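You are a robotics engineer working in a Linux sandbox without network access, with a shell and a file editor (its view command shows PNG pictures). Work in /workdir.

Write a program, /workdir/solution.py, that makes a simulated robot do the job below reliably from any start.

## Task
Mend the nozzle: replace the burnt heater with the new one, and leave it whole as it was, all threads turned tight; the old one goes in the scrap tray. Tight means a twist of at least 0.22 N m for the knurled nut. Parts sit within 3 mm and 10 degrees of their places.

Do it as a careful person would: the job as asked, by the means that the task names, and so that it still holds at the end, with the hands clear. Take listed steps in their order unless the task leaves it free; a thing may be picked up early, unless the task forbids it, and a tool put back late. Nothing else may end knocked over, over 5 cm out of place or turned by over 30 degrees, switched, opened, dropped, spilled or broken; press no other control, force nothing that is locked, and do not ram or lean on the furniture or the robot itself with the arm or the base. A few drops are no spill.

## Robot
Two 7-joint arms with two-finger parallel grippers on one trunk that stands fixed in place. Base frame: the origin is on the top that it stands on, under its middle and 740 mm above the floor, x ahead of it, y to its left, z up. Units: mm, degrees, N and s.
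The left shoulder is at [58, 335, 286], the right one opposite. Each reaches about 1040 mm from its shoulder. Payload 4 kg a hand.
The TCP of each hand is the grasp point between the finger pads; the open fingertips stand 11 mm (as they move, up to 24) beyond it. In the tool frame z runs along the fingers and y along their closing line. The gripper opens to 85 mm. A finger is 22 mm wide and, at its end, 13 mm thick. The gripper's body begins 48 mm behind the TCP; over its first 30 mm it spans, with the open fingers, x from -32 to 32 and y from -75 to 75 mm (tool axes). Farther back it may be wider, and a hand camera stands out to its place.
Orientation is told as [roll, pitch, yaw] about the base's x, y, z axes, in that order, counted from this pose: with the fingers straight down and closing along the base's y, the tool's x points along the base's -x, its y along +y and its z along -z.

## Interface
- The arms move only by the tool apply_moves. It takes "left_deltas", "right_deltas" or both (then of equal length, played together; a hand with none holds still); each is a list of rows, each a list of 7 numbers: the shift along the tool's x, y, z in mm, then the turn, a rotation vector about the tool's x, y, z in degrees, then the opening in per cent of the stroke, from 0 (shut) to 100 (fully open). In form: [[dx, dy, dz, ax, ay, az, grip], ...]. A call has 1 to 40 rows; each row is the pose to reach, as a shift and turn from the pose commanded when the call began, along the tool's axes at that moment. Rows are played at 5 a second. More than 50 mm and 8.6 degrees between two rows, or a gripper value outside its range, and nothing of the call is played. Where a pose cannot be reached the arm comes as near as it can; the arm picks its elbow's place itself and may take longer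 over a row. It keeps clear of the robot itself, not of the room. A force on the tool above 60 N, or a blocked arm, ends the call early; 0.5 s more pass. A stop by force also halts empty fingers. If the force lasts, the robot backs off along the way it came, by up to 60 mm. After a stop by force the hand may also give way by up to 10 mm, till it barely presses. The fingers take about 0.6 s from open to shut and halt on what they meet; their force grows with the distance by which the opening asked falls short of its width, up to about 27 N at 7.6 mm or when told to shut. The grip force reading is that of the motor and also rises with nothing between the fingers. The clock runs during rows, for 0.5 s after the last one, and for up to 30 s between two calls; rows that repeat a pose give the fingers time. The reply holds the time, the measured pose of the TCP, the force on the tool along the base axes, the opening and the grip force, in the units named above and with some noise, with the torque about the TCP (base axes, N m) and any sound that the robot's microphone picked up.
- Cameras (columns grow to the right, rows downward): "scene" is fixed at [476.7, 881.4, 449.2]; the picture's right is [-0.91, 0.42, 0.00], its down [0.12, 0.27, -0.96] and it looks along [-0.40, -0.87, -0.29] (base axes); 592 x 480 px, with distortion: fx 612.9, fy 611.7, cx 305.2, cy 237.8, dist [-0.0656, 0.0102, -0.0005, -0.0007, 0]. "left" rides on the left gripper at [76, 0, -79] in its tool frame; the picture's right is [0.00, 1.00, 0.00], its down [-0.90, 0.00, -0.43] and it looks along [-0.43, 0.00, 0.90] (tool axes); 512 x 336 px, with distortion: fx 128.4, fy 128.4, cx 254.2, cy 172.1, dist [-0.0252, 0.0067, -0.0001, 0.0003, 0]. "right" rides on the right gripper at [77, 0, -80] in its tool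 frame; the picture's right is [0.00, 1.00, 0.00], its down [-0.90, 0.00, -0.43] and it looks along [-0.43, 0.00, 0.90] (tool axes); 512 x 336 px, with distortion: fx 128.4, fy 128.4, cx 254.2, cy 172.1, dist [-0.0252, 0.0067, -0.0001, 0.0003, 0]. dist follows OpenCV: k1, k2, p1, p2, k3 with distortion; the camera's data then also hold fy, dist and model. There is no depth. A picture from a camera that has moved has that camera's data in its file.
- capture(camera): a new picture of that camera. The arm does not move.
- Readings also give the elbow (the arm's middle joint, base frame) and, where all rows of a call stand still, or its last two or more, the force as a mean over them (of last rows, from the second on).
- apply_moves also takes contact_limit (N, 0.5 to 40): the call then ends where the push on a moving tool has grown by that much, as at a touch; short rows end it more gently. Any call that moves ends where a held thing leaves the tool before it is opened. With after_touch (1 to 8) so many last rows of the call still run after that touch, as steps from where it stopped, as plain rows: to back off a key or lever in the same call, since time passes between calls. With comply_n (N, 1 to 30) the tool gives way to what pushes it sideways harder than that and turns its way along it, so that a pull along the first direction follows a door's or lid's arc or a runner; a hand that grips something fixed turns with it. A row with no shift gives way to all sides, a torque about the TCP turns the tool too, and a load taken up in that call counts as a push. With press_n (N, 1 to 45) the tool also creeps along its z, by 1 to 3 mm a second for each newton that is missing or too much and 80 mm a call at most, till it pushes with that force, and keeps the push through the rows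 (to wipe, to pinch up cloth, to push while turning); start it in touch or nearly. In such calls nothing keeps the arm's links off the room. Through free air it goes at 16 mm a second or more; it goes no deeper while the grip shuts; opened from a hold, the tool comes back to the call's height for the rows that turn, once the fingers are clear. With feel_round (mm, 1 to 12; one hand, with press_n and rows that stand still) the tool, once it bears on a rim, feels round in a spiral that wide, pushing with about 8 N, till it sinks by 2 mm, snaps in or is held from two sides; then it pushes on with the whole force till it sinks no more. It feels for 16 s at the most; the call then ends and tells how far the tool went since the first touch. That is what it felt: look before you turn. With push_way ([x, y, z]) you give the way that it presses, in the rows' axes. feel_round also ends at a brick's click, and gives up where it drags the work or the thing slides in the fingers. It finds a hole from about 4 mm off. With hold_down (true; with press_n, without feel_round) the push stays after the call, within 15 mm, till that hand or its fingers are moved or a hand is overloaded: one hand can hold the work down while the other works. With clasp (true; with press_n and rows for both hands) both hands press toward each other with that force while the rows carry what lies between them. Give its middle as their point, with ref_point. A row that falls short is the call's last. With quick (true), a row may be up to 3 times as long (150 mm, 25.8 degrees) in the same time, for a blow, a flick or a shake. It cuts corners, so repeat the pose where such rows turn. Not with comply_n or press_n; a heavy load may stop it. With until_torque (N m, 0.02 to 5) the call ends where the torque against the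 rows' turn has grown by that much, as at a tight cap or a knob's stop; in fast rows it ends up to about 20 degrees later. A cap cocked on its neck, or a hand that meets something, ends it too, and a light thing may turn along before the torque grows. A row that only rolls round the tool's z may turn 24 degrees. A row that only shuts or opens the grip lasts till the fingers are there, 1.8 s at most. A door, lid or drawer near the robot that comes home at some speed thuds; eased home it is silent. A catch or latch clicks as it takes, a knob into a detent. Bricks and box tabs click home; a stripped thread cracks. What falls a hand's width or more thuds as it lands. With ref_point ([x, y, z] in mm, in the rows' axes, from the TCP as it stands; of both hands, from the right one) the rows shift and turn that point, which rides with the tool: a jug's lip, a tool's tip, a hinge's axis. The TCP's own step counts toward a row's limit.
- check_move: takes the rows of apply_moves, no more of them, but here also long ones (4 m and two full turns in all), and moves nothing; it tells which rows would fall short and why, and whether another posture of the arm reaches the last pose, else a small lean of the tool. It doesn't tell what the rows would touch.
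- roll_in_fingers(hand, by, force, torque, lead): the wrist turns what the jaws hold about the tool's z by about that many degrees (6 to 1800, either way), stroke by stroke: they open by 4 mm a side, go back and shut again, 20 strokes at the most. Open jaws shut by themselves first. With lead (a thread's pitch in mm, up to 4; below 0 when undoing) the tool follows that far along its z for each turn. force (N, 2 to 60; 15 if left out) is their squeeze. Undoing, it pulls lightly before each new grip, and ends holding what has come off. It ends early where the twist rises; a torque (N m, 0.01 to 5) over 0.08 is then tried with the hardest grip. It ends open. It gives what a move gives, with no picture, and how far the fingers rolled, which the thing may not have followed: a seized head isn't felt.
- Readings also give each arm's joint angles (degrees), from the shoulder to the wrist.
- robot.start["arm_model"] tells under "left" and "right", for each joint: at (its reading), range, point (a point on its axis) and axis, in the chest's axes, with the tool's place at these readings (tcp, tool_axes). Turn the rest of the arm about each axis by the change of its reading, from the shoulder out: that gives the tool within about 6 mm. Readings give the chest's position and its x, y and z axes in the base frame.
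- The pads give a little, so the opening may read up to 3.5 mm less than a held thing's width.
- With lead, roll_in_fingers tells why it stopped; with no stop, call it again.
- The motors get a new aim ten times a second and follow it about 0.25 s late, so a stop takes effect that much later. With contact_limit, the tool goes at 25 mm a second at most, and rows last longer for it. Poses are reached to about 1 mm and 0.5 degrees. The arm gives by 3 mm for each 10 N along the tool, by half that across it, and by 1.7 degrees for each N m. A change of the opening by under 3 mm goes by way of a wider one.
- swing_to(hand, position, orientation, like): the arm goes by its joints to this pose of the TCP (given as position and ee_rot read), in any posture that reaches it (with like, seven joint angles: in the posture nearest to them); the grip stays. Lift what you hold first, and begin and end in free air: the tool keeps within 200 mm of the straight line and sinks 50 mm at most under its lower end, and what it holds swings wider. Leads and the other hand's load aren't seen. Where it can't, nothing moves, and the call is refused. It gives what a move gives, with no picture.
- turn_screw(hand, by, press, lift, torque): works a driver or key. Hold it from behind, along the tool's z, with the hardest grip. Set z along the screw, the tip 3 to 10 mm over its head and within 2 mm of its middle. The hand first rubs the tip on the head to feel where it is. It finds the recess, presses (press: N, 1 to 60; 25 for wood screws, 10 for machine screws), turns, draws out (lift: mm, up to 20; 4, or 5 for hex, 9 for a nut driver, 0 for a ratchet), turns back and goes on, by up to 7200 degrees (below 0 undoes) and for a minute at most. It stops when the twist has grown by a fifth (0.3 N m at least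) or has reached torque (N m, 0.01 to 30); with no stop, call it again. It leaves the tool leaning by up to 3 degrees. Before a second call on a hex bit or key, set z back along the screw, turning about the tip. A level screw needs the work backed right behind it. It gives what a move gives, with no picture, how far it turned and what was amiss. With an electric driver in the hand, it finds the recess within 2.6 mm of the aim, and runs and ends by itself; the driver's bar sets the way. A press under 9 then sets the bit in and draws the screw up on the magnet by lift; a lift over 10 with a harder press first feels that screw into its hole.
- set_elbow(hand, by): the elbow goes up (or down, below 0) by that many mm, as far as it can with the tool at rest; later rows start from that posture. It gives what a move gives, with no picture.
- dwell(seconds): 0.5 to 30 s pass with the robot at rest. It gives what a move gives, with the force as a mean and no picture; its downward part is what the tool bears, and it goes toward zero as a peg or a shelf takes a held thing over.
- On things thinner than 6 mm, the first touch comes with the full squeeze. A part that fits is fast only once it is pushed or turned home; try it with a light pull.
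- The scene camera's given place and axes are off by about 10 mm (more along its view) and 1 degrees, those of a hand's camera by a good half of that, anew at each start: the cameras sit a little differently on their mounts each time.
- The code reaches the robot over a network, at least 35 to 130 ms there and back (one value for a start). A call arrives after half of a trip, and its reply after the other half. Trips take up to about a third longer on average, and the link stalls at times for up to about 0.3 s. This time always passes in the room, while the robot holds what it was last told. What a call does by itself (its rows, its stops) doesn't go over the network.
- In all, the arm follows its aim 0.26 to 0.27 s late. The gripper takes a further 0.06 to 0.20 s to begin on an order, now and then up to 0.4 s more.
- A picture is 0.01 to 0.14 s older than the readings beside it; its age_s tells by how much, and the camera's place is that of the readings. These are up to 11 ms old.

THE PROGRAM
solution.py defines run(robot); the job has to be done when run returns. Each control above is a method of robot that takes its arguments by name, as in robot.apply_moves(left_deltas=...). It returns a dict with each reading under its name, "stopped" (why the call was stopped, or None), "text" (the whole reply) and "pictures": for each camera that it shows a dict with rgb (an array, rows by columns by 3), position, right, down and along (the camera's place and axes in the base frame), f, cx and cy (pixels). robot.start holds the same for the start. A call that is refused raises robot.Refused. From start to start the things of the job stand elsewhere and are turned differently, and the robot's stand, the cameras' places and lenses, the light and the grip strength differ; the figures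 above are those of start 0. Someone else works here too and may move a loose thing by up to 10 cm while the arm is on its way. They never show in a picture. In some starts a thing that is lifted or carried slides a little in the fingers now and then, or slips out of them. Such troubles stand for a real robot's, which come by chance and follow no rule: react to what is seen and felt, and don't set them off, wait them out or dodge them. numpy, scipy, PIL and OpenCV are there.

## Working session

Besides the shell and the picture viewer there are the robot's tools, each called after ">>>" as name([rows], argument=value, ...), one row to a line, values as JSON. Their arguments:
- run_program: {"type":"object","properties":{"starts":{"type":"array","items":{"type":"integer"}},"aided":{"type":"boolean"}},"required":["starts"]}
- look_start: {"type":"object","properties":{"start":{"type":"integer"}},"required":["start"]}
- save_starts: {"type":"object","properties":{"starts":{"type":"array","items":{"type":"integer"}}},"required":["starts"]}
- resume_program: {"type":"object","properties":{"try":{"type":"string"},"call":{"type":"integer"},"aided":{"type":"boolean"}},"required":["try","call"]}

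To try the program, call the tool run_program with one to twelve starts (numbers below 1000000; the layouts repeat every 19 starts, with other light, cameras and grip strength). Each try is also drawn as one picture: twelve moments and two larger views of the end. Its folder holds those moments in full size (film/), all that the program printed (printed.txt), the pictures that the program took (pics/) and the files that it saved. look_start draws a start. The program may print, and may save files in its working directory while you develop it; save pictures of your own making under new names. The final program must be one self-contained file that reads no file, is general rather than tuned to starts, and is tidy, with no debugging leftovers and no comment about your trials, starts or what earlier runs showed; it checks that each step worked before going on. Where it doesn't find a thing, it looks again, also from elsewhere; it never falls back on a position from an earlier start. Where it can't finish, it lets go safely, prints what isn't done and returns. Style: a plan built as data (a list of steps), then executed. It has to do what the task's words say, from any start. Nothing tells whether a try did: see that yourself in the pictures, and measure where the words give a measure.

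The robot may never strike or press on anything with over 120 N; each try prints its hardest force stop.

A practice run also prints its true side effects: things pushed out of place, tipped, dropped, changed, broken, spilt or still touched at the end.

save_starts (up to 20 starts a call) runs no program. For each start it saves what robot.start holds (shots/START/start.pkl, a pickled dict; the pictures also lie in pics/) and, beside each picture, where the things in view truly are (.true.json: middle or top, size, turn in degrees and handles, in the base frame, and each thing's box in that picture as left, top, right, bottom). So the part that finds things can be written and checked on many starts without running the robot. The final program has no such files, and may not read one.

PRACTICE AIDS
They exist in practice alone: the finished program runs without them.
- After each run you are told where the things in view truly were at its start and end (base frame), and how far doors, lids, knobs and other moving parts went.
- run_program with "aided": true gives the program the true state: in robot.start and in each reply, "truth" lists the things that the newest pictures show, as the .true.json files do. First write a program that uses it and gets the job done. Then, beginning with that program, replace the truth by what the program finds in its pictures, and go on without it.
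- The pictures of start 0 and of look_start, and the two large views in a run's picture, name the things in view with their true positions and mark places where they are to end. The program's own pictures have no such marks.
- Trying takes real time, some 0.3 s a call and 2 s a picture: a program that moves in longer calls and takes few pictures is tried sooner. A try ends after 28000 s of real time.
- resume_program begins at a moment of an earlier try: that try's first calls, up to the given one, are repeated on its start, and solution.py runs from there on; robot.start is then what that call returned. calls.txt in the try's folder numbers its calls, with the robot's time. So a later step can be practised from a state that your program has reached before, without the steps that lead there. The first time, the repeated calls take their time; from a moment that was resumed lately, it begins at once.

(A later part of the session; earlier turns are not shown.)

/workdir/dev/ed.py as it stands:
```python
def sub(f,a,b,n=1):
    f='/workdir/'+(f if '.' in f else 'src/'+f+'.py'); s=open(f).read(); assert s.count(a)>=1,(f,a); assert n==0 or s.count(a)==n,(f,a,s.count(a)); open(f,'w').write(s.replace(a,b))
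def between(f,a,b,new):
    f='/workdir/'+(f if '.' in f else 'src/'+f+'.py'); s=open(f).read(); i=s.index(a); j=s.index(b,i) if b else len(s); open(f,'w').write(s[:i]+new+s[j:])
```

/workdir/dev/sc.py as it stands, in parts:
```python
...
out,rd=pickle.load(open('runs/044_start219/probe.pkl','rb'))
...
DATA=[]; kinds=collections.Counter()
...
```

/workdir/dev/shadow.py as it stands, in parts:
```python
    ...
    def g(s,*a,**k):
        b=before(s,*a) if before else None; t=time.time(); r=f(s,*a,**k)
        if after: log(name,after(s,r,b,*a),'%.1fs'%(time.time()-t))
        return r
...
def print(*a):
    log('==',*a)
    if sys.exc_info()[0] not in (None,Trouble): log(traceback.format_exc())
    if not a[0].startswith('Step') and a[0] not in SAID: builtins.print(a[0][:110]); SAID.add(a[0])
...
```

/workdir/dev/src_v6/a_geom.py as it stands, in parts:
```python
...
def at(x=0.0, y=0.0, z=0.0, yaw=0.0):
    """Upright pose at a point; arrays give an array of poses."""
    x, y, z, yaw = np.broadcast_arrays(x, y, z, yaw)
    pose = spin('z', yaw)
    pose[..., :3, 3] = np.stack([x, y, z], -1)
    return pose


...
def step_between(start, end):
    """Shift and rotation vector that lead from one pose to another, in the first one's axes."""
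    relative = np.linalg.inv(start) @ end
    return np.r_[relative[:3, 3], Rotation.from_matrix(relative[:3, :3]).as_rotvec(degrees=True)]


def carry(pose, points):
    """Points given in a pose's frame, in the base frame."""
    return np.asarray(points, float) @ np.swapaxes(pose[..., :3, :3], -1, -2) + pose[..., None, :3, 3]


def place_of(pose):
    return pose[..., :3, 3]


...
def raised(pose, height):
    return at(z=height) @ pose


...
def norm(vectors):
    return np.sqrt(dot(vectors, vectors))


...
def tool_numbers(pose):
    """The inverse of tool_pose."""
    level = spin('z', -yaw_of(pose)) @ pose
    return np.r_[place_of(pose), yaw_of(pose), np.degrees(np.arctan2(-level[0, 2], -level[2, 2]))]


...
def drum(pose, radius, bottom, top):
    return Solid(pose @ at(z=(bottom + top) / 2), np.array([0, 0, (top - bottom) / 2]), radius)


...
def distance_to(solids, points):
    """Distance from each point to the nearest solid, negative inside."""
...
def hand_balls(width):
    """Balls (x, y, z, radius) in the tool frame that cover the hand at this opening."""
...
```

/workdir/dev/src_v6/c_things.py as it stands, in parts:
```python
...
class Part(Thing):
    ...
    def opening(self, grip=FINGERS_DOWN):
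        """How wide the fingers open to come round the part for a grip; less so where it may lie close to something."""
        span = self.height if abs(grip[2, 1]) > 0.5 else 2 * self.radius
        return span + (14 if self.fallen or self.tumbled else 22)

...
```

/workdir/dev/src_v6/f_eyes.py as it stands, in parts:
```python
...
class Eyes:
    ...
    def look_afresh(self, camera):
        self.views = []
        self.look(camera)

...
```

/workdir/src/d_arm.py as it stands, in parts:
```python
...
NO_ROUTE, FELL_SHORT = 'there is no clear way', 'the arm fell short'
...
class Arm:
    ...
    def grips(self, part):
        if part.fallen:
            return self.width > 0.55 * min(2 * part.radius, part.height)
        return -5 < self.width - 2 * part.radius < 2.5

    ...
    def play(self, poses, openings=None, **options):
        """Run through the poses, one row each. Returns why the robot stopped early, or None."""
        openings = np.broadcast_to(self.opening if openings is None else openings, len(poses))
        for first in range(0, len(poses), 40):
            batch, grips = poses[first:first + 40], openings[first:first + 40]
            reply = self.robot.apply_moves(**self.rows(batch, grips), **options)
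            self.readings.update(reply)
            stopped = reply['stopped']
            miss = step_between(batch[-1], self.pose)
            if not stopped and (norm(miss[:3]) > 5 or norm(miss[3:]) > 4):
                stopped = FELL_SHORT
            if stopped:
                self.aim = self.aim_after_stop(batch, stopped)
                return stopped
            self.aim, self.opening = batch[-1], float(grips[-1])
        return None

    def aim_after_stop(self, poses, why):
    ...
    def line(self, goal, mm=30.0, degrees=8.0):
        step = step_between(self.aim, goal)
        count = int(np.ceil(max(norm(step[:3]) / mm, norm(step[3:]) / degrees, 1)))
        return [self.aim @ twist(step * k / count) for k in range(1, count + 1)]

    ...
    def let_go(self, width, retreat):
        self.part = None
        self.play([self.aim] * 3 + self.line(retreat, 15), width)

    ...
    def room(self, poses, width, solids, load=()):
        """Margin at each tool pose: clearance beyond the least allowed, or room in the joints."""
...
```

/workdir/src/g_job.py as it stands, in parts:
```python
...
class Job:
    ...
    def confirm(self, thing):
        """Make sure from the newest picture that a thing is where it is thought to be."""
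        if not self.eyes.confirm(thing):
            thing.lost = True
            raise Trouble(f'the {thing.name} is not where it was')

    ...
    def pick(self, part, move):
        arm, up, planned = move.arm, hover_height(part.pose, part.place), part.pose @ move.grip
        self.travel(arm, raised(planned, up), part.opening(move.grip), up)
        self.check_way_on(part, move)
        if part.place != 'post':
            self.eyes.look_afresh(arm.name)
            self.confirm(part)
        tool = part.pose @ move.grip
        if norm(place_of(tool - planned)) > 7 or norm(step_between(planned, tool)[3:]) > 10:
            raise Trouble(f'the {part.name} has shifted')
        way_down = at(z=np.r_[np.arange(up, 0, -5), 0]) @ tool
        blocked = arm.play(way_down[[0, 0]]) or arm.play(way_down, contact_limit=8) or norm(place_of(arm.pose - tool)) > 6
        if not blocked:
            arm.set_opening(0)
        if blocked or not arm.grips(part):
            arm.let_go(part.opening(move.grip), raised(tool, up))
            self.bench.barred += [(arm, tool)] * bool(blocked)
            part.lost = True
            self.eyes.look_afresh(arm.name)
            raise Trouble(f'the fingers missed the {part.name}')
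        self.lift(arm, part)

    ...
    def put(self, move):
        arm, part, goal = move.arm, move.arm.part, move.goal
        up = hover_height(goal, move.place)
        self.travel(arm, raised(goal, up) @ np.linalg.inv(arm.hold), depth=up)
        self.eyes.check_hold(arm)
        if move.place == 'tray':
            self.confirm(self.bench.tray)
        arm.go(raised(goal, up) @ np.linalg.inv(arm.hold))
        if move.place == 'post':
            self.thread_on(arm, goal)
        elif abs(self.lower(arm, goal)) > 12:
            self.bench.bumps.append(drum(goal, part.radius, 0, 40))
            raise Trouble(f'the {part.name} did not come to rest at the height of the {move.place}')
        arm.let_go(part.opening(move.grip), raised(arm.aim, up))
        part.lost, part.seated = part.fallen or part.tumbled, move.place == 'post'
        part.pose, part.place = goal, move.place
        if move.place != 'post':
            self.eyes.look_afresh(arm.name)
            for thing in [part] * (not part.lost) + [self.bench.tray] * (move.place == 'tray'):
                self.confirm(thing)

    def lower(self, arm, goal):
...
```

```bash
cd /workdir && cat src/a_geom.py src/c_things.py
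```

```text
"""Mend the nozzle: swap its burnt heater for the new one and put it together again.

Lengths are in mm, angles in degrees, and poses are 4 x 4 matrices in the robot's base frame.
"""
from collections import namedtuple
from itertools import islice, product

import cv2
import numpy as np
from scipy.ndimage import uniform_filter1d
from scipy.spatial.transform import Rotation


class Trouble(Exception):
    """A step did not work out."""


# ---------------------------------------------------------------- geometry

UP = np.array([0, 0, 1.0])


def spin(axis, degrees):
    """Rotation about 'x', 'y' or 'z' as a pose; an array of angles gives an array of poses."""
    angle = np.radians(degrees)
    i, j = {'x': (1, 2), 'y': (2, 0), 'z': (0, 1)}[axis]
    pose = np.tile(np.eye(4), np.shape(angle) + (1, 1))
    pose[..., i, i] = pose[..., j, j] = np.cos(angle)
    pose[..., j, i] = np.sin(angle)
    pose[..., i, j] = -np.sin(angle)
    return pose


def at(x=0.0, y=0.0, z=0.0, yaw=0.0):
    """Upright pose at a point; arrays give an array of poses."""
    x, y, z, yaw = np.broadcast_arrays(x, y, z, yaw)
    pose = spin('z', yaw)
    pose[..., :3, 3] = np.stack([x, y, z], -1)
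    return pose


def twist(step):
    """Pose from a shift and a rotation vector; rows of them give an array of poses."""
    step = np.asarray(step, float)
    pose = at(*step.T[:3])
    pose[..., :3, :3] = Rotation.from_rotvec(step[..., 3:], degrees=True).as_matrix()
    return pose


def step_between(start, end):
    """Shift and rotation vector that lead from one pose to another, in the first one's axes."""
    relative = np.linalg.inv(start) @ end
    return np.r_[relative[:3, 3], Rotation.from_matrix(relative[:3, :3]).as_rotvec(degrees=True)]


def carry(pose, points):
    """Points given in a pose's frame, in the base frame."""
    return np.asarray(points, float) @ np.swapaxes(pose[..., :3, :3], -1, -2) + pose[..., None, :3, 3]


def place_of(pose):
    return pose[..., :3, 3]


def yaw_of(pose):
    """Heading of a pose, taken from its y axis so that a tilt about that axis leaves it alone."""
    return np.degrees(np.arctan2(-pose[..., 0, 1], pose[..., 1, 1]))


def raised(pose, height):
    return at(z=height) @ pose


def wrap(degrees):
    return (degrees + 180.0) % 360.0 - 180.0


def norm(vectors):
    return np.sqrt(dot(vectors, vectors))


def unit(vectors):
    return vectors / np.maximum(norm(vectors), 1e-9)[..., None]


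def dot(a, b):
    return np.einsum('...i,...i->...', a, b)


def tool_pose(x, y, z, yaw, tilt=0.0):
    """Tool pointing down, its camera looking towards yaw; tilt leans the wrist that way."""
    return at(x, y, z, yaw) @ spin('y', tilt + 180.0)


def tool_numbers(pose):
    """The inverse of tool_pose."""
    level = spin('z', -yaw_of(pose)) @ pose
    return np.r_[place_of(pose), yaw_of(pose), np.degrees(np.arctan2(-level[0, 2], -level[2, 2]))]


Solid = namedtuple('Solid', 'pose half radius')


def block(pose, low, high):
    low, high = np.array(low, float), np.array(high, float)
    return Solid(pose @ at(*(low + high) / 2), (high - low) / 2, 0.0)


def drum(pose, radius, bottom, top):
    return Solid(pose @ at(z=(bottom + top) / 2), np.array([0, 0, (top - bottom) / 2]), radius)


def rod(start, end, radius):
    start, end = np.array(start, float), np.array(end, float)
    x, y, z = end - start
    pose = at(*start, np.degrees(np.arctan2(y, x))) @ spin('y', np.degrees(np.arctan2(np.hypot(x, y), z)))
    return drum(pose, radius, 0, norm(end - start))


def placed(solids, pose):
    return [solid._replace(pose=pose @ solid.pose) for solid in solids]


def distance_to(solids, points):
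    """Distance from each point to the nearest solid, negative inside."""
    def corner(a, b):
        return np.sqrt(np.maximum(a, 0) ** 2 + np.maximum(b, 0) ** 2) + np.minimum(np.maximum(a, b), 0)

    poses, half, radius = (np.array(column, np.float32) for column in zip(*solids))
    frames = np.linalg.inv(poses)
    flat = np.reshape(points, (-1, 3)).astype(np.float32).T
    x, y, z = (np.abs(frames[:, k, :3] @ flat + frames[:, k, 3:]) - half[:, k, None] for k in range(3))
    return corner(corner(x, y) - radius[:, None], z).min(0).reshape(np.shape(points)[:-1])


# ---------------------------------------------------------------- the robot's body

STROKE = 85.0
UPPER_ARM, FOREARM, HAND = 420.8, 314.3, 309.5
FINGERS_DOWN, CAMERA = spin('y', 180.0), at(76, 0, -79)
MAST = [drum(at(), 48, 0, 95), block(at(), (-112, -30, 90), (70, 30, 116)),
        rod((0, 0, 110), (-190, 0, 1000), 19)]


def fingertip(width):
    """How far the fingertips stand beyond the TCP at this opening."""
    return 57.15 * np.sqrt(1 - (width / 114.3 - 0.103) ** 2) - 32.85


def hand_balls(width):
    """Balls (x, y, z, radius) in the tool frame that cover the hand at this opening."""
    tip, half = fingertip(width), width / 2
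    finger = [(-5, half + 6, tip - 7, 8), (5, half + 6, tip - 7, 8), (0, half + 6, tip - 20, 13),
              (0, half + 9, tip - 35, 15), (0, half + 16, tip - 52, 19), (0, 57, -64, 29), (52, 22, -168, 26)]
    body = [(0, 0, -z, 43) for z in (88, 125, 165, 205, 245, 280)]
    cameras = [(80, -14, -90, 22), (80, 14, -90, 22), (55, 0, -108, 14), (-38, 0, -100, 25)]
    return np.array(finger + [(x, -y, z, r) for x, y, z, r in finger] + body + cameras, float)


def posture(shoulder, poses, swivel=0.0):
    """Joint angles, elbows and wrists for tool poses, the elbow swung from upright by swivel."""
    side = np.sign(shoulder[1])
    wrist = place_of(poses) - HAND * poses[..., :3, 2]
    span = norm(wrist - shoulder)[..., None]
    out = (wrist - shoulder) / span
    up = unit(np.array([0, 0, 1.0]) - out[..., 2:] * out)
    up = np.cos(np.radians(swivel)) * up + np.sin(np.radians(swivel)) * np.cross(out, up)
    along = np.clip((UPPER_ARM ** 2 - FOREARM ** 2 + span ** 2) / (2 * span), -UPPER_ARM + 0.01, UPPER_ARM - 0.01)
    upper = along * out + np.sqrt(UPPER_ARM ** 2 - along ** 2) * up
    lower = wrist - shoulder - upper

    def aim(frame, direction, prefer):
        """Roll and bend that point a frame's z along a direction, the roll within 90 degrees of prefer."""
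        x, y, z = np.moveaxis(np.einsum('...ji,...j->...i', frame[..., :3, :3], direction), -1, 0)
        roll, bend = np.degrees(np.arctan2(y, x)), np.degrees(np.arctan2(np.hypot(x, y), z))
        flip = np.abs(wrap(roll - prefer)) > 90 if prefer is not None else False
        roll, bend = wrap(roll + 180 * flip), np.where(flip, -bend, bend)
        return frame @ spin('z', roll) @ spin('y', bend), roll, bend

    frame, q1, q2 = aim(np.eye(4), upper, np.degrees(np.arctan2(out[..., 1], out[..., 0])))
    frame, q3, q4 = aim(frame, lower, None)
    frame, q5, q6 = aim(frame, poses[..., :3, 2], 0.0)
    q7 = wrap(yaw_of(np.swapaxes(frame, -1, -2) @ poses) - 180)
    joints = np.stack([-side * q1, q2, side * q3, q4, side * q5, q6, side * q7], -1)
    return joints, shoulder + upper, wrist


def joint_room(joints):
    """Degrees left to the nearest joint's comfortable limit, or to where the elbow or the wrist would bend backwards."""
    limits = np.array([165, 100, 165, 143, 165, 112, 150])
    wrist_bend = joints[..., 5] * np.cos(np.radians(joints[..., 4]))
    return np.min([np.min(limits - np.abs(joints), -1), joints[..., 3] - 20, wrist_bend - 8], 0)


def arm_solids(shoulder, elbow, tool):
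    wrist = place_of(tool @ at(z=-HAND))
    joints = [drum(at(*point), radius, -radius, radius) for point, radius in ((elbow, 62), (wrist, 52))]
    return joints + [rod(shoulder, elbow, 52), rod(elbow, wrist, 48), drum(tool, 45, -HAND, -60)]


def finger_solids(tool, width):
    tip, half = fingertip(width), width / 2
    finger = [block(at(), (-13, half - 1, tip - 45), (13, half + 15, tip + 2)),
              block(at(), (-21, half + 3, -60), (21, half + 35, tip - 36))]
    return placed(finger + placed(finger, at(yaw=180)) + [block(at(), (-32, -70, -80), (32, 70, -48))], tool)


def hand_solids(tool, width):
    return [block(tool, (-62, -75, -185), (105, 75, -45)),
            block(tool, (-15, -width / 2 - 25, -50), (15, width / 2 + 25, fingertip(width)))]


def pedestal(shoulder):
    foot = at(*shoulder[:2])
    return [drum(foot, 47, 0, 230), block(foot, (-56, -26, 0), (0, 26, 135)), drum(foot, 56, 230, 330)]


# ---------------------------------------------------------------- the things of the job

POST_TOP = 152.0
PLATE, TRAY, TRAY_FLOOR = (50.0, 60.0, 12.0), (75.0, 60.0, 30.0), 4.0
PLUG_REACH = 44.0
HOLE_ROWS, SLOT_PLAY, KEY_HEIGHT = (35.5, 47.0), 24.0, 26.0
PITCH, THREAD_TURN, NUT_HOME = 1.5, 1470.0, 119.0


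class Thing:
    """A thing on the bench: how it looks, how it may rest, the solids to keep clear of, and where it is."""

    def __init__(self, name, model, shape, place='bench', clarity=0.3):
        self.name, self.model, self.shape, self.place = name, model, shape, place
        self.clarity = clarity  # the least rating at which it counts as seen
        self.stances = at(yaw=np.arange(0, 360, 15))
        self.pose, self.lost = None, True

    @property
    def fallen(self):
        return self.pose is not None and bool(self.pose[2, 2] < 0.5)

    def middle(self, pose):
        body = self.model.prisms[0]
        return place_of(pose @ body.pose @ at(z=body.height / 2))


def nozzle():
    """The post on its blue plate, x towards the fork that takes the heater's plug."""
    plate = (-PLATE[0], -PLATE[1], 0), PLATE
    flange, fork = drum(at(), 29, 0, 50), block(at(), (0, -14, 42), (42, 14, 66))
    stack = [drum(at(), 25.5, 50, 118), drum(at(), 18.5, 119, 135), drum(at(), 11, 135, POST_TOP)]
    model = Model([box_prism(*plate, 'blue'), round_prism(25.8, 110, 118.6, 'red', 36)], [flange, fork] + stack)
    return Thing('nozzle', model, [block(at(), *plate), flange, fork, drum(at(), 15, 0, POST_TOP)], 'post')


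def scrap_tray():
    x, y, z = TRAY
    walls = [block(at(yaw=turn), (long - 4, -short, 0), (long, short, z))
             for turn, long, short in ((0, x, y), (90, y, x), (180, x, y), (270, y, x))]
    return Thing('scrap tray', Model([box_prism((-x, -y, 0), TRAY, 'red')], []), walls)


def leaflet():
    """The leaning board with its blue picture, and the stores behind it; the origin is mid-foot, y points back."""
    face = spin('x', 62)
    model = Model([box_prism((65, 18, 0), (188, 125, 0), 'blue', face),
                   box_prism((-210, 0, 0), (210, 297, 0), 'white', face, 9)], [])
    shape = [block(face, (-216, 0, -40), (216, 306, 6)), block(at(), (-216, 0, 0), (216, 200, 10)),
             block(at(), (-600, 150, 0), (600, 500, 270))]
    return Thing('leaflet', model, shape, clarity=0.21)


class Part(Thing):
    """A round part that fits over the post. Its pose is the middle of its foot, x towards its plug or slot."""

    def __init__(self, name, radius, bore, height, seat, colour, key='', plug_colour='', place='post'):
        rim = height - 1.2  # the edges are rounded
        self.radius, self.height, self.seat, self.key = radius, height, seat, key
        if colour:
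            top = [round_prism(bore, rim, rim, '', 20)]
        else:  # bare steel shows by its bright rim
            top = [round_prism(bore, rim, rim, 'dark'), round_prism(radius - 0.2, rim, rim, 'white')]
        bottom = [prism._replace(pose=self.end_over_end(at()) @ prism.pose) for prism in top]
        model = Model([round_prism(radius - 0.2, 0, rim, colour), *top, *bottom], [])
        plug = [block(at(), (0, -8, 3), (PLUG_REACH, 8, 19))] * (key == 'plug')
        super().__init__(name, model, [drum(at(), radius, 0, height)] + plug, place, 0.3 if colour else 0.4)
        self.plug_colour, self.seated, self.tumbled = plug_colour, place == 'post', False
        self.leeway = 6.0 if key == 'plug' or name == 'nut' else 11.0  # less than the height of its lowest catch
        self.reach = PLUG_REACH if plug else radius
        self.stances = np.array([at(), *(self.lying(at(yaw=yaw)) for yaw in range(0, 180, 15) if colour)])

    def lying(self, spot):
        """The pose of the part on its side at a spot, its top towards the spot's x."""
        return spot @ at(z=self.radius) @ spin('y', 90) @ at(z=-self.height / 2)

    def opening(self, grip=FINGERS_DOWN):
        """How wide the fingers open to come round the part for a grip; less so where it may lie close to something."""
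        span = self.height if abs(grip[2, 1]) > 0.5 else 2 * self.radius
        return span + (14 if self.fallen or self.tumbled else 22)

    def balls(self, pose):
        """Balls that cover the part at a pose."""
        around = [(x * self.radius / 2, y * self.radius / 2, z) for x in (-1, 1) for y in (-1, 1)
                  for z in (6, self.height - 6)]
        points = around + [(PLUG_REACH - 10, 0, 10)] * (self.key == 'plug')
        return np.c_[carry(pose, points), np.full(len(points), 12.0)]

    def plug_face(self, pose):
        """Model of that face of the plug which looks up at a pose."""
        face = max(at(z=11) @ spin('x', (0, 90, 180, 270)), key=lambda face: (pose @ face)[2, 2])
        return Model([box_prism((22, -8, 8), (37, 8, 8), self.plug_colour, face, 5)], [drum(at(), 21.5, 0, 50)])

    def end_over_end(self, pose):
        return pose @ at(z=self.height) @ spin('x', 180)

    def grip(self, tilt):
        """Tool pose that holds the part when it stands at the origin, the camera looking along x."""
        tip = fingertip(2 * self.radius)
        lowest = max(POST_TOP - 43 - tip - self.seat - 8 * abs(np.sin(np.radians(tilt))), 1.8)
        edge = 11.0 if tilt >= 0 else -11.0
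        return tool_pose(edge * np.cos(np.radians(2 * tilt)), 0, lowest, 0, tilt) @ at(edge, 0, -tip)

    def fallen_frame(self):
        """Upright frame in which a quarter turn about y, from x to z, brings the fallen part nearer to standing."""
        x, y, _ = self.pose[:3, 0 if self.pose[2, 2] < -0.5 else 2]
        return at(*self.middle(self.pose), np.degrees(np.arctan2(y, x)))

    def fallen_grip(self, turn, tilt):
        """Tool pose, in the frame of the fallen part, that holds it across near its upper end, or else by both ends."""
        from_end, beyond = min(13, self.height / 2), 8
        if turn % 180 and self.pose[2, 2] > -0.5:
            from_end, beyond = self.height / 2, 18 - self.radius
        point = place_of(self.pose @ at(z=from_end if self.pose[2, 2] < -0.5 else self.height - from_end))
        tool = tool_pose(*point, yaw_of(self.fallen_frame()) + turn, tilt) @ at(z=beyond - fingertip(2 * self.radius))
        return np.linalg.inv(self.pose) @ tool

    def stance_after(self, turn):
        """The pose of the fallen part when it has been turned by 0 or 90 degrees and rests at the origin."""
        stance = spin('y', -turn) @ np.linalg.inv(self.fallen_frame()) @ self.pose
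        return raised(stance, self.height / 2 if abs(stance[2, 2]) > 0.5 else self.radius)


def things_of_the_job():
    things = [nozzle(), scrap_tray(), leaflet(),
              Part('nut', 18.5, 12.6, 15.0, NUT_HOME + PITCH * THREAD_TURN / 360, 'yellow'),
              Part('ring', 26.0, 12.6, 9.0, 110.0, 'red'),
              Part('guard', 26.0, 21.8, 60.0, 50.0, '', 'slot'),
              Part('burnt heater', 20.5, 15.5, 50.0, 50.0, 'black', 'plug'),
              Part('new heater', 20.5, 15.5, 50.0, 50.0, 'yellow', 'plug', 'white', 'bench')]
    return {thing.name: thing for thing in things}
```

```bash
cd /workdir && cat src/f_eyes.py; cat dev/sc.py dev/p7.py; cat dev/build.sh
```

```text
# ---------------------------------------------------------------- seeing the things

MOUNT_DOUBT = (4.5, 4.5, 4.5, 0.45, 0.45, 0.45)
TUBE_STEP = 1.45


def best_tube(guard, views, solids, frames, reach):
    """The grade and spot where the views look most like the guard lying along the x of one of the frames."""
    along, across, guesses = np.arange(-reach, reach, TUBE_STEP), np.arange(-reach, reach, 3 + reach / 80), []
    for frame in frames:
        middles = carry(frame, [(x, y, guard.radius) for y in across[::2] for x in along[::8]])
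        total, weight, free = 0.0, 0.1, distance_to(solids, middles) > 18
        for view in views:
            eye, grades = place_of(view.frame), guard_marks(tube_darkness(view, frame, guard.radius, along, across))
            seen = view.pixels(carry(np.linalg.inv(view.frame), middles))[2] & free
            seen[seen] = in_sight(eye, middles[seen] + 20 * UP, solids + view.blockers)
            share = cv2.resize((seen * 200 / norm(middles - eye)).reshape(len(across[::2]), -1), grades.shape[::-1]) ** 2
            total, weight = total + share * grades, weight + share
        grades = total / weight * (np.abs(along) < reach - 35)
        y, x = np.unravel_index(np.argmax(grades), grades.shape)
        guesses.append((grades[y, x], frame @ at(along[x], across[y])))
    return max(guesses, key=lambda guess: guess[0])


def guard_marks(dark):
    """Grade each place on a tube's lines as the guard's middle: two rows of holes in a plain wall, ends and flanks."""
    def edge(step):
        return np.abs(step) / (np.abs(step) + 0.3)

    def line(z):
        return np.roll(dark[:, :12], round((30 - z) / TUBE_STEP), -1)

    def thirds(z):
        return line(z).reshape(len(dark), 3, 4, -1).mean(2)

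    holes = np.min([thirds(z) - np.maximum(thirds(z - 5.8), thirds(z + 5.8)) for z in HOLE_ROWS], 0)
    foot, slot, wall, top = (np.sort(edge(line(z + 3) - line(z - 3)), 1) for z in (1, 23, 41, 59))
    ends = top.mean(1) + foot.mean(1) + 2 * (top - slot)[:, :5].mean(1)
    flanks = uniform_filter1d(edge(dark[:, 12:14] - dark[:, 14:]), 31)
    outline = ramp(ends, 0.1, 1.5) * ramp(flanks.sum(1) + flanks.min(1), 0.1, 1.2)
    return np.sqrt(ramp(np.median(holes, 1), 0, 0.16) * outline) * ramp(wall.mean(1), 0.4, 0.2)


class Eyes:
    """The cameras, how they are mounted, and the views taken since anything last moved."""

    def __init__(self, robot, bench):
        self.robot, self.bench = robot, bench
        self.mounts, self.views = {}, []

    def look(self, camera):
        blockers = []
        for arm in self.bench.arms:
            blockers += arm_solids(arm.shoulder, arm.reading('elbow'), arm.pose)
            blockers += (finger_solids if arm.name == camera else hand_solids)(arm.pose, arm.width)
        picture = self.robot.capture(camera=camera)['pictures'][camera]
        self.views = self.views[-13:] + [View(camera, picture, self.mounts.get(camera, np.eye(4)), blockers)]

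    def look_afresh(self, camera):
        self.views = []
        self.look(camera)

    def calibrate(self, camera, thing, doubt, needed):
        """Find how a camera is mounted from its views of a thing. Returns the thing's pose, refined within the doubt."""
        views = [view for view in self.views if view.camera == camera]
        solids = self.bench.solids(thing)
        pose, mount = fit(thing.model, thing.pose, views, solids, doubt, thing.pose, MOUNT_DOUBT)
        if rating(thing.model, pose, views, solids, mount) < needed:
            return None
        for view in views:
            view.frame = view.frame @ mount
        if not thing.fallen:
            self.mounts[camera] = self.mounts.get(camera, np.eye(4)) @ mount
        return pose

    def measure_nozzle(self, camera):
        """Find where exactly the nozzle stands and which way its fork points."""
        post = self.bench.things['nozzle']
        pose = self.calibrate(camera, post, (6, 6, 0, 0, 0, 3), 1.5 * post.clarity)
        if pose is None:
            raise Trouble('the pictures of the nozzle do not agree')
        views = [view for view in self.views if view.camera == camera]
        post.pose = max(pose, pose @ at(yaw=180), key=lambda way: self.plate_shown(way, views))

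    def plate_shown(self, pose, views):
        """How well the blue in the views agrees with the parts of the plate that the nozzle's fork leaves in sight."""
        points = carry(pose, [(x, y, PLATE[2]) for x in range(-45, 46, 5) for y in range(-55, 56, 5)])
        hiding, total = placed(self.bench.things['nozzle'].model.hiding, pose), 0.0
        for view in views:
            blue = sample(view.maps['blue'], view.pixels(carry(np.linalg.inv(view.frame), points[None])))
            total += np.sum((blue - 0.5) * in_sight(place_of(view.frame), points, hiding + view.blockers))
        return total

    def nearest_views(self, pose):
        return sorted(self.views, key=lambda view: norm(place_of(view.frame - pose)))[:4]

    def with_plug(self, part, *poses):
        """That one of a heater's poses, turned about its axis, where the views show its plug, and whether surely."""
        views, solids = self.nearest_views(poses[0]), self.bench.solids(part)
        poses = np.concatenate([pose @ at(yaw=np.arange(0, 360, 5)) for pose in poses])
        tips = place_of(poses @ at(37, 0, 11))
        poses, tips = poses[tips[:, 2] > 3], tips[tips[:, 2] > 3]
        evidence = np.array([sum(match(part.plug_face(pose), pose[None], view, solids, 1.5, 0.8)[:, 0] for view in views)
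                             for pose in poses]) @ (1, -0.2)
        best = np.argmax(evidence)
        pose, _ = fit(part.plug_face(poses[best]), poses[best], views, solids, (0, 0, 0, 0, 0, 2.5), poses[best])
        return pose, evidence[best] > evidence[norm(tips - tips[best]) > 20].max(initial=0) + 2

    def lying_guard(self, guard, around):
        """The rating and pose of the likeliest place round a point where the guard lies on its side."""
        solids = self.bench.solids(guard)
        _, spot = best_tube(guard, self.views[-2:], solids, at(*around[:2], 0, np.arange(0, 360, 12)), 230)
        spot[2, 3] = self.bench.floor(place_of(spot))
        views = self.nearest_views(spot)
        grade, spot = best_tube(guard, views, solids, spot @ at(yaw=np.arange(-24, 25, 4)), 60)
        return 1.2 * grade, fit(guard.model, guard.lying(spot), views, solids, (1, 4, 0, 0, 0, 2), spot)[0]

    def turned_right(self, part, pose):
        """A pose found for a part, with its top and its plug the right way round, and whether there is no doubt."""
        last = at() if part.pose is None else part.pose
        if pose[2, 2] > 0.5:
            pose = at(*place_of(pose), yaw_of(last))
        elif part.key == 'slot':
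            return pose, True
        ways = [pose, part.end_over_end(pose)]
        ways = [way for way in ways if dot(way[:3, 2], last[:3, 2]) > 0.7 and not part.tumbled] or ways
        return self.with_plug(part, *ways) if part.key == 'plug' else (ways[0], True)

    def on_post(self, part):
        """The rating and pose of a part if it has dropped over the post."""
        solids = self.bench.solids(part)
        poses = at(*place_of(self.bench.post)[:2], np.arange(part.seat, POST_TOP - 10, 1.5), yaw_of(self.bench.post))
        pose = poses[np.argmax(sum(match(part.model, poses, view, solids, 1.5, 0.5)[0] for view in self.views))]
        return rating(part.model, pose, self.views, solids), pose

    def locate(self, thing, around, insist):
        """Search the views for a lost thing, most of all round a point, and set its pose if they tell it.

        With insist, the likeliest way round will do for a part. Returns where a part was glimpsed, or None.
        """
        bench, last, solids = self.bench, thing.pose, self.bench.solids()
        region = (bench.centre, 650) if last is None else (place_of(last), 330, around)
        grade, pose = find(thing.model, thing.stances, self.views, solids, bench.floor, *region)
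        if not isinstance(thing, Part):
            thing.pose, thing.lost = (pose, False) if grade > thing.clarity else (last, True)
            return None
        if thing.key == 'slot':
            grade, pose = max((grade, pose), self.lying_guard(thing, around), key=lambda guess: guess[0])
        place = 'bench' if pose is None or not bench.in_tray(thing, pose) else 'tray'
        if last is not None and bench.by_post(place_of(last), 25):
            grade_on_post, pose_on_post = self.on_post(thing)
            if grade_on_post > max(grade - 0.1, thing.clarity):
                grade, pose, place, thing.tumbled = grade_on_post, pose_on_post, 'post', False
        if grade < thing.clarity:
            return None
        pose, sure = self.turned_right(thing, pose)
        if insist or (sure and sum(norm(place_of(view.frame - pose)) < 300 for view in self.views) > 1):
            thing.pose, thing.place, thing.lost = pose, place, False
            bench.ground.append(thing.middle(pose))
            thing.seated = place == 'post' and not thing.key and pose[2, 3] < thing.seat + 13
            thing.tumbled &= bool(distance_to(solids, thing.middle(pose) * (1, 1, 0)) < thing.radius + 5)
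        return thing.middle(pose)

    def confirm(self, thing):
        """Correct a thing's pose by the newest views. Returns whether they show it about there."""
        camera, needed = self.views[-1].camera, 0.22 if thing.fallen else thing.clarity
        if camera not in self.mounts:
            return self.calibrate(camera, thing, np.zeros(6), needed) is not None
        solids, turnable = self.bench.solids(thing), thing is self.bench.tray or thing.fallen
        doubt = (3.5, 3.5, 0, 0, 0, 5 * turnable)
        pose, _ = fit(thing.model, thing.pose, self.views, solids, doubt, at(*thing.middle(thing.pose)))
        if rating(thing.model, pose, self.views, solids) < needed:
            return False
        thing.pose = pose
        return True

    def check_hold(self, arm):
        """See how a part sits in the fingers, and correct the arm's hold if it has slid."""
        self.look_afresh(arm.name)
        part, tool = arm.part, arm.pose
        pads = tool @ at(z=fingertip(arm.width) - 8)
        expected = tool @ arm.hold
        pose, _ = fit(part.model, expected, self.views, [], (1.5, 0, 5, 0, 2.5, 0), pads)
        before, after = (rating(part.model, way, self.views, []) for way in (expected, pose))
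        if after > max(1.2 * before, part.clarity):
            arm.hold = np.linalg.inv(tool) @ pose
exec(open('/workdir/dev/vlib.py').read())
import re,collections
out,rd=pickle.load(open('runs/044_start219/probe.pkl','rb'))
class R: start=pickle.load(open('runs/044_start219/start.pkl','rb'))
J=Job(R); L,A=J.arms; J.bench.leaflet.lost=False; J.bench.leaflet.pose=at(5000); S=J.bench.obstacles(A)
DATA=[]; kinds=collections.Counter()
for k,P,t in out:
    m=re.search(r'\(row (\d+): ([^;]*); short by ([\d.]+) mm',t)
    if not m: kinds[k,'free']+=1; DATA.append((k,P,30,'')); continue
    row=int(m[1])-10; kinds[k,m[2],row>0]+=1
    if row>0 and 'meet' in m[2]: DATA.append((k,P,row,m[2]))

def _run(robot):
    J=Job(robot); J.look_round(); J.bench.leaflet.lost=False; J.bench.leaflet.pose=at(5000); rng=np.random.default_rng(1); out=[]; t0=time.time()
    L,a=J.arms; S=J.bench.obstacles(a)
    log(a.travel(tool_pose(330,-150,330,200),S,60))
    targets=[np.array([0,0.]),L.shoulder[:2],a.shoulder[:2]]
    while len(out)<900 and time.time()-t0<1100:
        k=rng.choice([0,0,1,1,1,2]); b=rng.uniform(0,2*np.pi); d=np.array([np.cos(b),np.sin(b)]); z=rng.choice([25,45,60,90,110,130,170,220,260])+rng.uniform(-5,5)
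        tilt=rng.choice([0,0,0,15,-15,30,-30,45,-45,60]); yaw=rng.uniform(0,360)
        rs=np.arange(420,20,-2.); P=tool_pose(*(targets[k]+rs[:,None]*d).T,z,yaw,tilt); hb=hand_balls(60)
        near=[s for s in S if norm(place_of(s.pose)[:2]-targets[k])<110]
        g=(distance_to(near,carry(P,hb[:,:3]))-hb[:,3]).min(1)
        if g.min()>-15 or g[0]<45: continue
        i0,i1=np.argmax(g<45),np.argmax(g<-15); P=P[np.linspace(i0,i1,30).astype(int)]
        if joint_room(posture(a.shoulder,P)[0]).min()<3 or a.room(P[0],60,S)<12 or a.room(P,60,[s for s in S if not any(s is n for n in near)]).min()<6: continue
        up=a.polar(P[0]); hi=np.r_[up[:2],max(up[2],280),up[3:]]
        way=a.path([a.polar(a.aim),hi,up],0.5)
        if a.room(way,60,S).min()<10: continue
        way=a.path([a.polar(a.aim),hi]); way=np.concatenate([way[np.linspace(0,len(way)-1,8).astype(int)[1:]],P[:1],P[:1]])
        try: txt=robot.check_move(**a.rows(np.concatenate([way,P]),60))['text']
        except robot.Refused as e: continue
        out.append((k,P,txt))
    pickle.dump((out,dict(J.arms[0].readings,pictures=None)),open('probe.pkl','wb')); log(len(out),time.time()-t0)
#!/bin/bash
# build.sh final|shadow [extra dev files]
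cd /workdir
case $1 in
final) cat src/*.py > solution.py;;
shadow) cat src/*.py dev/logx.py dev/shadow.py ${@:2} > solution.py;;
esac
python -c "import ast;ast.parse(open('solution.py').read())"
```

```bash
cd /workdir && export OMP_NUM_THREADS=1 && cat > dev/t.py <<'E'
exec(open('/workdir/dev/sc.py').read())
print(kinds)
hb=hand_balls(60)
rows=[]
for k,P,row,why in DATA:
    if row>=30 or k==0: continue
    p=P[row]; m=A.room(p,60,S)
    pts=carry(p,hb[:,:3]); g=distance_to(S,pts)-hb[:,3]; i=np.argmin(g)
    c=[None,L.shoulder,A.shoulder][k]
    rel=pts[i]-c*(1,1,0)
    rows.append((float(m),k,i,hb[i].round(),rel.round(),tool_numbers(p).round(),why, float(g[i])))
rows.sort(key=lambda r:-r[0])
for r in rows[:60]: print('%.0f'%r[0],r[1],r[2],r[3],r[4],'az %.0f'%np.degrees(np.arctan2(r[4][1],r[4][0])),r[5],'%.0f'%r[7],r[6][-40:])
print(L.shoulder,A.shoulder,rd['left_elbow'],rd['left_joint angles'])
E
python dev/t.py
```

```text
Counter({(np.int64(1), 'the arm would meet the other arm', True): 238, (np.int64(0), 'free'): 183, (np.int64(1), "the arm would meet the robot's body", True): 180, (np.int64(0), "the arm would meet the robot's body", True): 122, (np.int64(1), 'free'): 81, (np.int64(2), 'free'): 47, (np.int64(2), "the arm would meet the robot's body", True): 43, (np.int64(1), 'the arm would meet the other arm', False): 5, (np.int64(1), "the arm would meet the robot's body", False): 1})
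24 1 19 [   0.    0. -280.   43.] [-91. -87. 359.] az -136 [-96. 212.  89.  26.  15.] 33 the arm would meet the other arm
22 1 19 [   0.    0. -280.   43.] [ -91. -102.  328.] az -132 [ -96.  105.   86. -118.  -30.] 37 the arm would meet the other arm
21 1 19 [   0.    0. -280.   43.] [-88. -97. 348.] az -132 [-138.  146.  105.   39.   30.] 34 the arm would meet the other arm
21 1 21 [ 80.  14. -90.  22.] [-70. -72.  93.] az -134 [-39. 161.  27. -99. -15.] 26 the arm would meet the other arm
15 1 6 [  52.   22. -168.   26.] [-65. -72. 276.] az -132 [-22. 163. 127. -87. -15.] 15 the arm would meet the other arm
14 1 23 [ -38.    0. -100.   25.] [ 90.  -5. 122.] az -3 [173. 294.  22. 125.  -0.] 19 the arm would meet the other arm
13 1 5 [  0.  57. -64.  29.] [ 65. -61. 104.] az -43 [172. 301.  40. 124.  -0.] 13 the arm would meet the other arm
13 1 19 [   0.    0. -280.   43.] [132. -27. 327.] az -12 [378. 233. 129. 159.  45.] 36 the arm would meet the other arm
13 1 23 [ -38.    0. -100.   25.] [ 84.   2. 147.] az 1 [169. 303.  47. 129.  -0.] 13 the arm would meet the other arm
12 1 6 [  52.   22. -168.   26.] [-28. -85. 213.] az -108 [147. 181.  93. -19. -30.] 12 the arm would meet the other arm
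12 1 5 [  0.  57. -64.  29.] [ 37.  85. 211.] az 66 [141. 473. 166. 104. -45.] 12 the arm would meet the other arm
12 1 12 [  0. -57. -64.  29.] [ 89.  38. 301.] az 23 [ 222.  368.  256. -128.   45.] 12 the arm would meet the other arm
11 1 19 [   0.    0. -280.   43.] [115. -31. 291.] az -15 [ 225.  352.   20. -133.   15.] 20 the arm would meet the other arm
11 1 16 [   0.    0. -165.   43.] [106. -28. 255.] az -15 [ 167.  302.   90. -157.   -0.] 11 the arm would meet the robot's body
11 2 7 [ -5. -36.  12.   8.] [ 27. -60. 103.] az -66 [  60. -416.  108.  115.  -45.] 11 the arm would meet the robot's body
11 1 19 [   0.    0. -280.   43.] [-75. -93. 419.] az -129 [-188.  141.  221.   29.   45.] 33 the arm would meet the other arm
10 2 7 [ -5. -36.  12.   8.] [ 22. -61. 122.] az -70 [  70. -427.  127.  143.  -45.] 10 the arm would meet the robot's body
10 1 8 [  5. -36.  12.   8.] [ 64. -13.  80.] az -11 [153. 341.  85. -33.  45.] 10 the arm would meet the robot's body
10 2 7 [ -5. -36.  12.   8.] [ 65.  -1. 166.] az -1 [ 141. -365.  171. -174.  -45.] 10 the arm would meet the robot's body
10 2 0 [-5. 36. 12.  8.] [ 23. -61. 161.] az -69 [ 121. -396.  166.  100.  -45.] 10 the arm would meet the robot's body
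10 2 7 [ -5. -36.  12.   8.] [65.  5. 38.] az 4 [ 157. -346.   42. -141.  -45.] 10 the arm would meet the robot's body
10 1 8 [  5. -36.  12.   8.] [ 64. -10. 170.] az -9 [153. 345. 172. -30.  60.] 10 the arm would meet the robot's body
10 2 7 [ -5. -36.  12.   8.] [ 63. -13. 104.] az -12 [ 139. -377.  109. -174.  -45.] 10 the arm would meet the robot's body
9 2 7 [ -5. -36.  12.   8.] [ 19. -61. 162.] az -73 [  75. -429.  167.  155.  -45.] 9 the arm would meet the robot's body
9 1 21 [ 80.  14. -90.  22.] [ 72. -30. 209.] az -23 [120. 290.  88. -26.  45.] 9 the arm would meet the robot's body
9 1 5 [  0.  57. -64.  29.] [-77. -56. 321.] az -144 [-10. 216. 259.  24.  15.] 10 the arm would meet the other arm
9 1 8 [  5. -36.  12.   8.] [ 64.   3. 130.] az 3 [155. 356. 132. -34.  60.] 9 the arm would meet the robot's body
9 1 20 [ 80. -14. -90.  22.] [-59. -64. 235.] az -133 [ -60.  185.  168. -135.  -15.] 9 the arm would meet the other arm
9 1 0 [-5. 36. 12.  8.] [ 62. -16. 102.] az -14 [158. 323. 110. 121. -30.] 9 the arm would meet the robot's body
9 1 12 [  0. -57. -64.  29.] [ 59. -61.  92.] az -46 [175. 278.  28. -81.  -0.] 9 the arm would meet the robot's body
9 1 0 [-5. 36. 12.  8.] [ 60. -20. 168.] az -18 [148. 336. 173. 152. -45.] 9 the arm would meet the robot's body
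9 1 0 [-5. 36. 12.  8.] [ 60. -21.  84.] az -19 [144. 338.  92. 157. -30.] 9 the arm would meet the robot's body
8 1 7 [ -5. -36.  12.   8.] [ 57. -28. 122.] az -26 [126. 265. 130. 177. -30.] 8 the arm would meet the robot's body
8 1 1 [ 5. 36. 12.  8.] [ 59. -23. 215.] az -21 [121. 269. 220. -16.  45.] 8 the arm would meet the other arm
8 1 0 [-5. 36. 12.  8.] [ 63. -10. 100.] az -9 [148. 348. 105. 156. -45.] 8 the arm would meet the robot's body
8 1 1 [ 5. 36. 12.  8.] [ 57. -28.  89.] az -26 [121. 264.  91. -13.  60.] 8 the arm would meet the robot's body
8 1 23 [ -38.    0. -100.   25.] [-56. -58. 207.] az -134 [-18. 242. 107.  53.  -0.] 8 the arm would meet the other arm
8 1 23 [ -38.    0. -100.   25.] [-27. -75. 143.] az -110 [ -0. 236.  43.  30.  -0.] 8 the arm would meet the other arm
8 1 23 [ -38.    0. -100.   25.] [-36. -71. 355.] az -117 [ -4. 234. 255.  41.  -0.] 8 the arm would meet the other arm
8 1 7 [ -5. -36.  12.   8.] [ 57. -27. 165.] az -25 [111. 266. 173. 155. -30.] 8 the arm would meet the robot's body
7 1 5 [  0.  57. -64.  29.] [  3. -92. 280.] az -88 [ 19. 203. 216. -52.  -0.] 7 the arm would meet the other arm
7 1 19 [   0.    0. -280.   43.] [113. -13. 333.] az -7 [ 280.  484.  135. -123.   45.] 14 the arm would meet the other arm
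7 1 16 [   0.    0. -165.   43.] [  23. -103.  253.] az -77 [ 83. 227.  88. 140.  -0.] 7 the arm would meet the robot's body
7 1 18 [   0.    0. -245.   43.] [  -9. -106.  233.] az -95 [173. 220.  21.  -2. -30.] 7 the arm would meet the robot's body
7 1 1 [ 5. 36. 12.  8.] [ 55. -28.  41.] az -27 [118. 264.  43. -15.  60.] 7 the arm would meet the robot's body
7 1 23 [ -38.    0. -100.   25.] [ 37. -79. 231.] az -65 [135. 247. 131. 175.  -0.] 7 the arm would meet the other arm
6 1 1 [ 5. 36. 12.  8.] [ 62.  22. 219.] az 20 [128. 314. 221. -11.  60.] 6 the arm would meet the other arm
6 1 6 [  52.   22. -168.   26.] [ 79. -38. 335.] az -26 [195. 301. 167.  33.  -0.] 6 the arm would meet the other arm
6 2 0 [-5. 36. 12.  8.] [ 43.  43. 122.] az 45 [  87. -253.  127. -136.  -45.] 6 the arm would meet the robot's body
6 1 23 [ -38.    0. -100.   25.] [ 76. -20. 192.] az -15 [144. 303.  85. 139. -15.] 6 the arm would meet the robot's body
6 1 7 [ -5. -36.  12.   8.] [ 50. -36. 167.] az -36 [ 97. 259. 175. 144. -30.] 6 the arm would meet the robot's body
6 1 8 [  5. -36.  12.   8.] [ 64.  -6. 219.] az -5 [152. 350. 220. -27.  60.] 6 the arm would meet the other arm
6 1 3 [  0.  39. -16.  15.] [ 77.   4. 227.] az 3 [151. 372. 216. 144. -45.] 6 the arm would meet the other arm
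6 1 4 [  0.  46. -33.  19.] [ 28. -66. 153.] az -67 [ 49. 231. 130. -23.  45.] 6 the arm would meet the robot's body
6 1 1 [ 5. 36. 12.  8.] [ 42. -44.  56.] az -46 [112. 249.  61.  -2.  45.] 6 the arm would meet the robot's body
6 2 7 [ -5. -36.  12.   8.] [47. 39. 41.] az 40 [ 144. -293.   46. -112.  -45.] 6 the arm would meet the robot's body
6 1 5 [  0.  57. -64.  29.] [ 81. -11. 177.] az -8 [160. 389. 131. 126. -45.] 6 the arm would meet the robot's body
5 1 12 [  0. -57. -64.  29.] [ 81.  -2. 123.] az -1 [ 151.  272.   59. -170.   -0.] 5 the arm would meet the robot's body
5 1 0 [-5. 36. 12.  8.] [ 29. -53.  79.] az -61 [124. 289.  87. 125. -30.] 5 the arm would meet the robot's body
5 2 0 [-5. 36. 12.  8.] [ 33.  50. 130.] az 57 [  79. -244.  135. -140.  -45.] 5 the arm would meet the robot's body
[ 60.1 330.  285.9] [  60.1 -330.   285.9] [47.6, 369.4, 705.0] [-101.2, 5.7, 4.6, 74.3, -0.5, 100.0, 15.7]
```

```bash
cd /workdir && export OMP_NUM_THREADS=1 && rm -rf dev/src_v7 && cp -r src dev/src_v7 && cat > dev/t.py <<'E'
exec(open('/workdir/dev/ed.py').read())
sub('d_arm','''            stopped = reply['stopped']
            miss = step_between(batch[-1], self.pose)
            if not stopped and (norm(miss[:3]) > 5 or norm(miss[3:]) > 4):
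                stopped = FELL_SHORT
            if stopped:
                self.aim = self.aim_after_stop(batch, stopped)
                return stopped
            self.aim, self.opening = batch[-1], float(grips[-1])
''','''            stopped, self.opening = reply['stopped'], float(grips[-1])
            miss, distance = step_between(batch[-1], self.pose), norm(place_of(batch[-1] - self.aim))
            if not stopped and (norm(miss[:3]) > 5 + distance / 50 or norm(miss[3:]) > 4):
                stopped = FELL_SHORT
            if stopped:
                self.aim = self.aim_after_stop(batch, stopped)
                return stopped
            self.aim = batch[-1]
''')
sub('g_job','''        part.lost, part.seated = part.fallen or part.tumbled, move.place == 'post'
        part.pose, part.place = goal, move.place
        if move.place != 'post':
            self.eyes.look_afresh(arm.name)
            for thing in [part] * (not part.lost) + [self.bench.tray] * (move.place == 'tray'):
                self.confirm(thing)
''','''        steady = not (part.fallen or part.tumbled)
        part.lost, part.seated = not steady and move.place != 'tray', move.place == 'post'
        part.pose, part.place = goal, move.place
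        if move.place != 'post':
            self.eyes.look_afresh(arm.name)
            for thing in [part] * steady + [self.bench.tray] * (move.place == 'tray'):
                self.confirm(thing)
''')
sub('g_job','''        way_down = at(z=np.r_[np.arange(up, 0, -5), 0]) @ tool
        blocked = arm.play(way_down[[0, 0]]) or arm.play(way_down, contact_limit=8) or norm(place_of(arm.pose - tool)) > 6
''','''        top, way_down = raised(tool, up), at(z=np.r_[np.arange(up, 0, -5), 0]) @ tool
        blocked = arm.play(arm.line(top) + [top]) or arm.play(way_down, contact_limit=8) or norm(place_of(arm.pose - tool)) > 6
''')
sub('g_job','''            arm.let_go(part.opening(move.grip), raised(tool, up))
            self.bench.barred''','''            arm.let_go(part.opening(move.grip), top)
            self.bench.barred''')
sub('f_eyes','''        if after > max(1.2 * before, part.clarity):''','''        if after > max(1.2 * before, part.clarity) and arm.name in self.mounts:''')
E
python dev/t.py; cat > dev/t.py <<'E'
exec(open('/workdir/dev/sc.py').read())
def stats(S,label):
    print(label)
    for kk in (1,2):
        ms=[];cons=[]
        for k,P,row,why in DATA:
            if k!=kk: continue
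            m=A.room(P,60,S)
            if row<30: ms.append(m[row])
            cons+= list(m[:row]<1)
        ms=np.array(ms); print(kk,np.percentile(ms,[10,25,50,75,90,95,99,100]).round(),'P(m>1)=%.2f'%(ms>1).mean(),'P(m>6)=%.2f'%(ms>6).mean(),'forbidden free rows %.3f'%np.mean(cons))
stats(S,'now')
for r1,r2,top in ((52,56,330),(52,62,400),(55,62,400),(55,66,440),(50,62,440)):
    extra=[s for a in (L,A) for s in (drum(at(*a.shoulder[:2]),r1,0,230),drum(at(*a.shoulder[:2]),r2 if a is L else 56,200,top if a is L else 330))]
    stats(S+extra,(r1,r2,top))
E
python dev/t.py
```

```text
now
1 [-16. -11.  -6.   0.   6.   9.  15.  24.] P(m>1)=0.23 P(m>6)=0.11 forbidden free rows 0.170
2 [-15. -10.  -4.   3.  10.  10.  11.  11.] P(m>1)=0.30 P(m>6)=0.19 forbidden free rows 0.217
(52, 56, 330)
1 [-19. -15.  -8.  -2.   2.   5.  15.  24.] P(m>1)=0.13 P(m>6)=0.05 forbidden free rows 0.209
2 [-15. -10.  -6.  -1.   5.   5.   6.   6.] P(m>1)=0.21 P(m>6)=0.00 forbidden free rows 0.223
(52, 62, 400)
1 [-22. -18. -13.  -7.  -1.   3.   8.  15.] P(m>1)=0.07 P(m>6)=0.02 forbidden free rows 0.292
2 [-15. -10.  -6.  -1.   5.   5.   6.   6.] P(m>1)=0.21 P(m>6)=0.00 forbidden free rows 0.223
(55, 62, 400)
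1 [-24. -19. -14.  -8.  -3.   1.   8.  15.] P(m>1)=0.05 P(m>6)=0.02 forbidden free rows 0.310
2 [-15. -10.  -6.  -3.   2.   2.   3.   3.] P(m>1)=0.16 P(m>6)=0.00 forbidden free rows 0.225
(55, 66, 440)
1 [-26. -22. -16. -11.  -6.  -1.   4.  11.] P(m>1)=0.03 P(m>6)=0.00 forbidden free rows 0.369
2 [-15. -10.  -6.  -3.   2.   2.   3.   3.] P(m>1)=0.16 P(m>6)=0.00 forbidden free rows 0.225
(50, 62, 440)
1 [-22. -18. -12.  -7.  -1.   3.   8.  15.] P(m>1)=0.09 P(m>6)=0.02 forbidden free rows 0.289
2 [-15. -10.  -6.   1.   7.   7.   8.   8.] P(m>1)=0.26 P(m>6)=0.16 forbidden free rows 0.223
```

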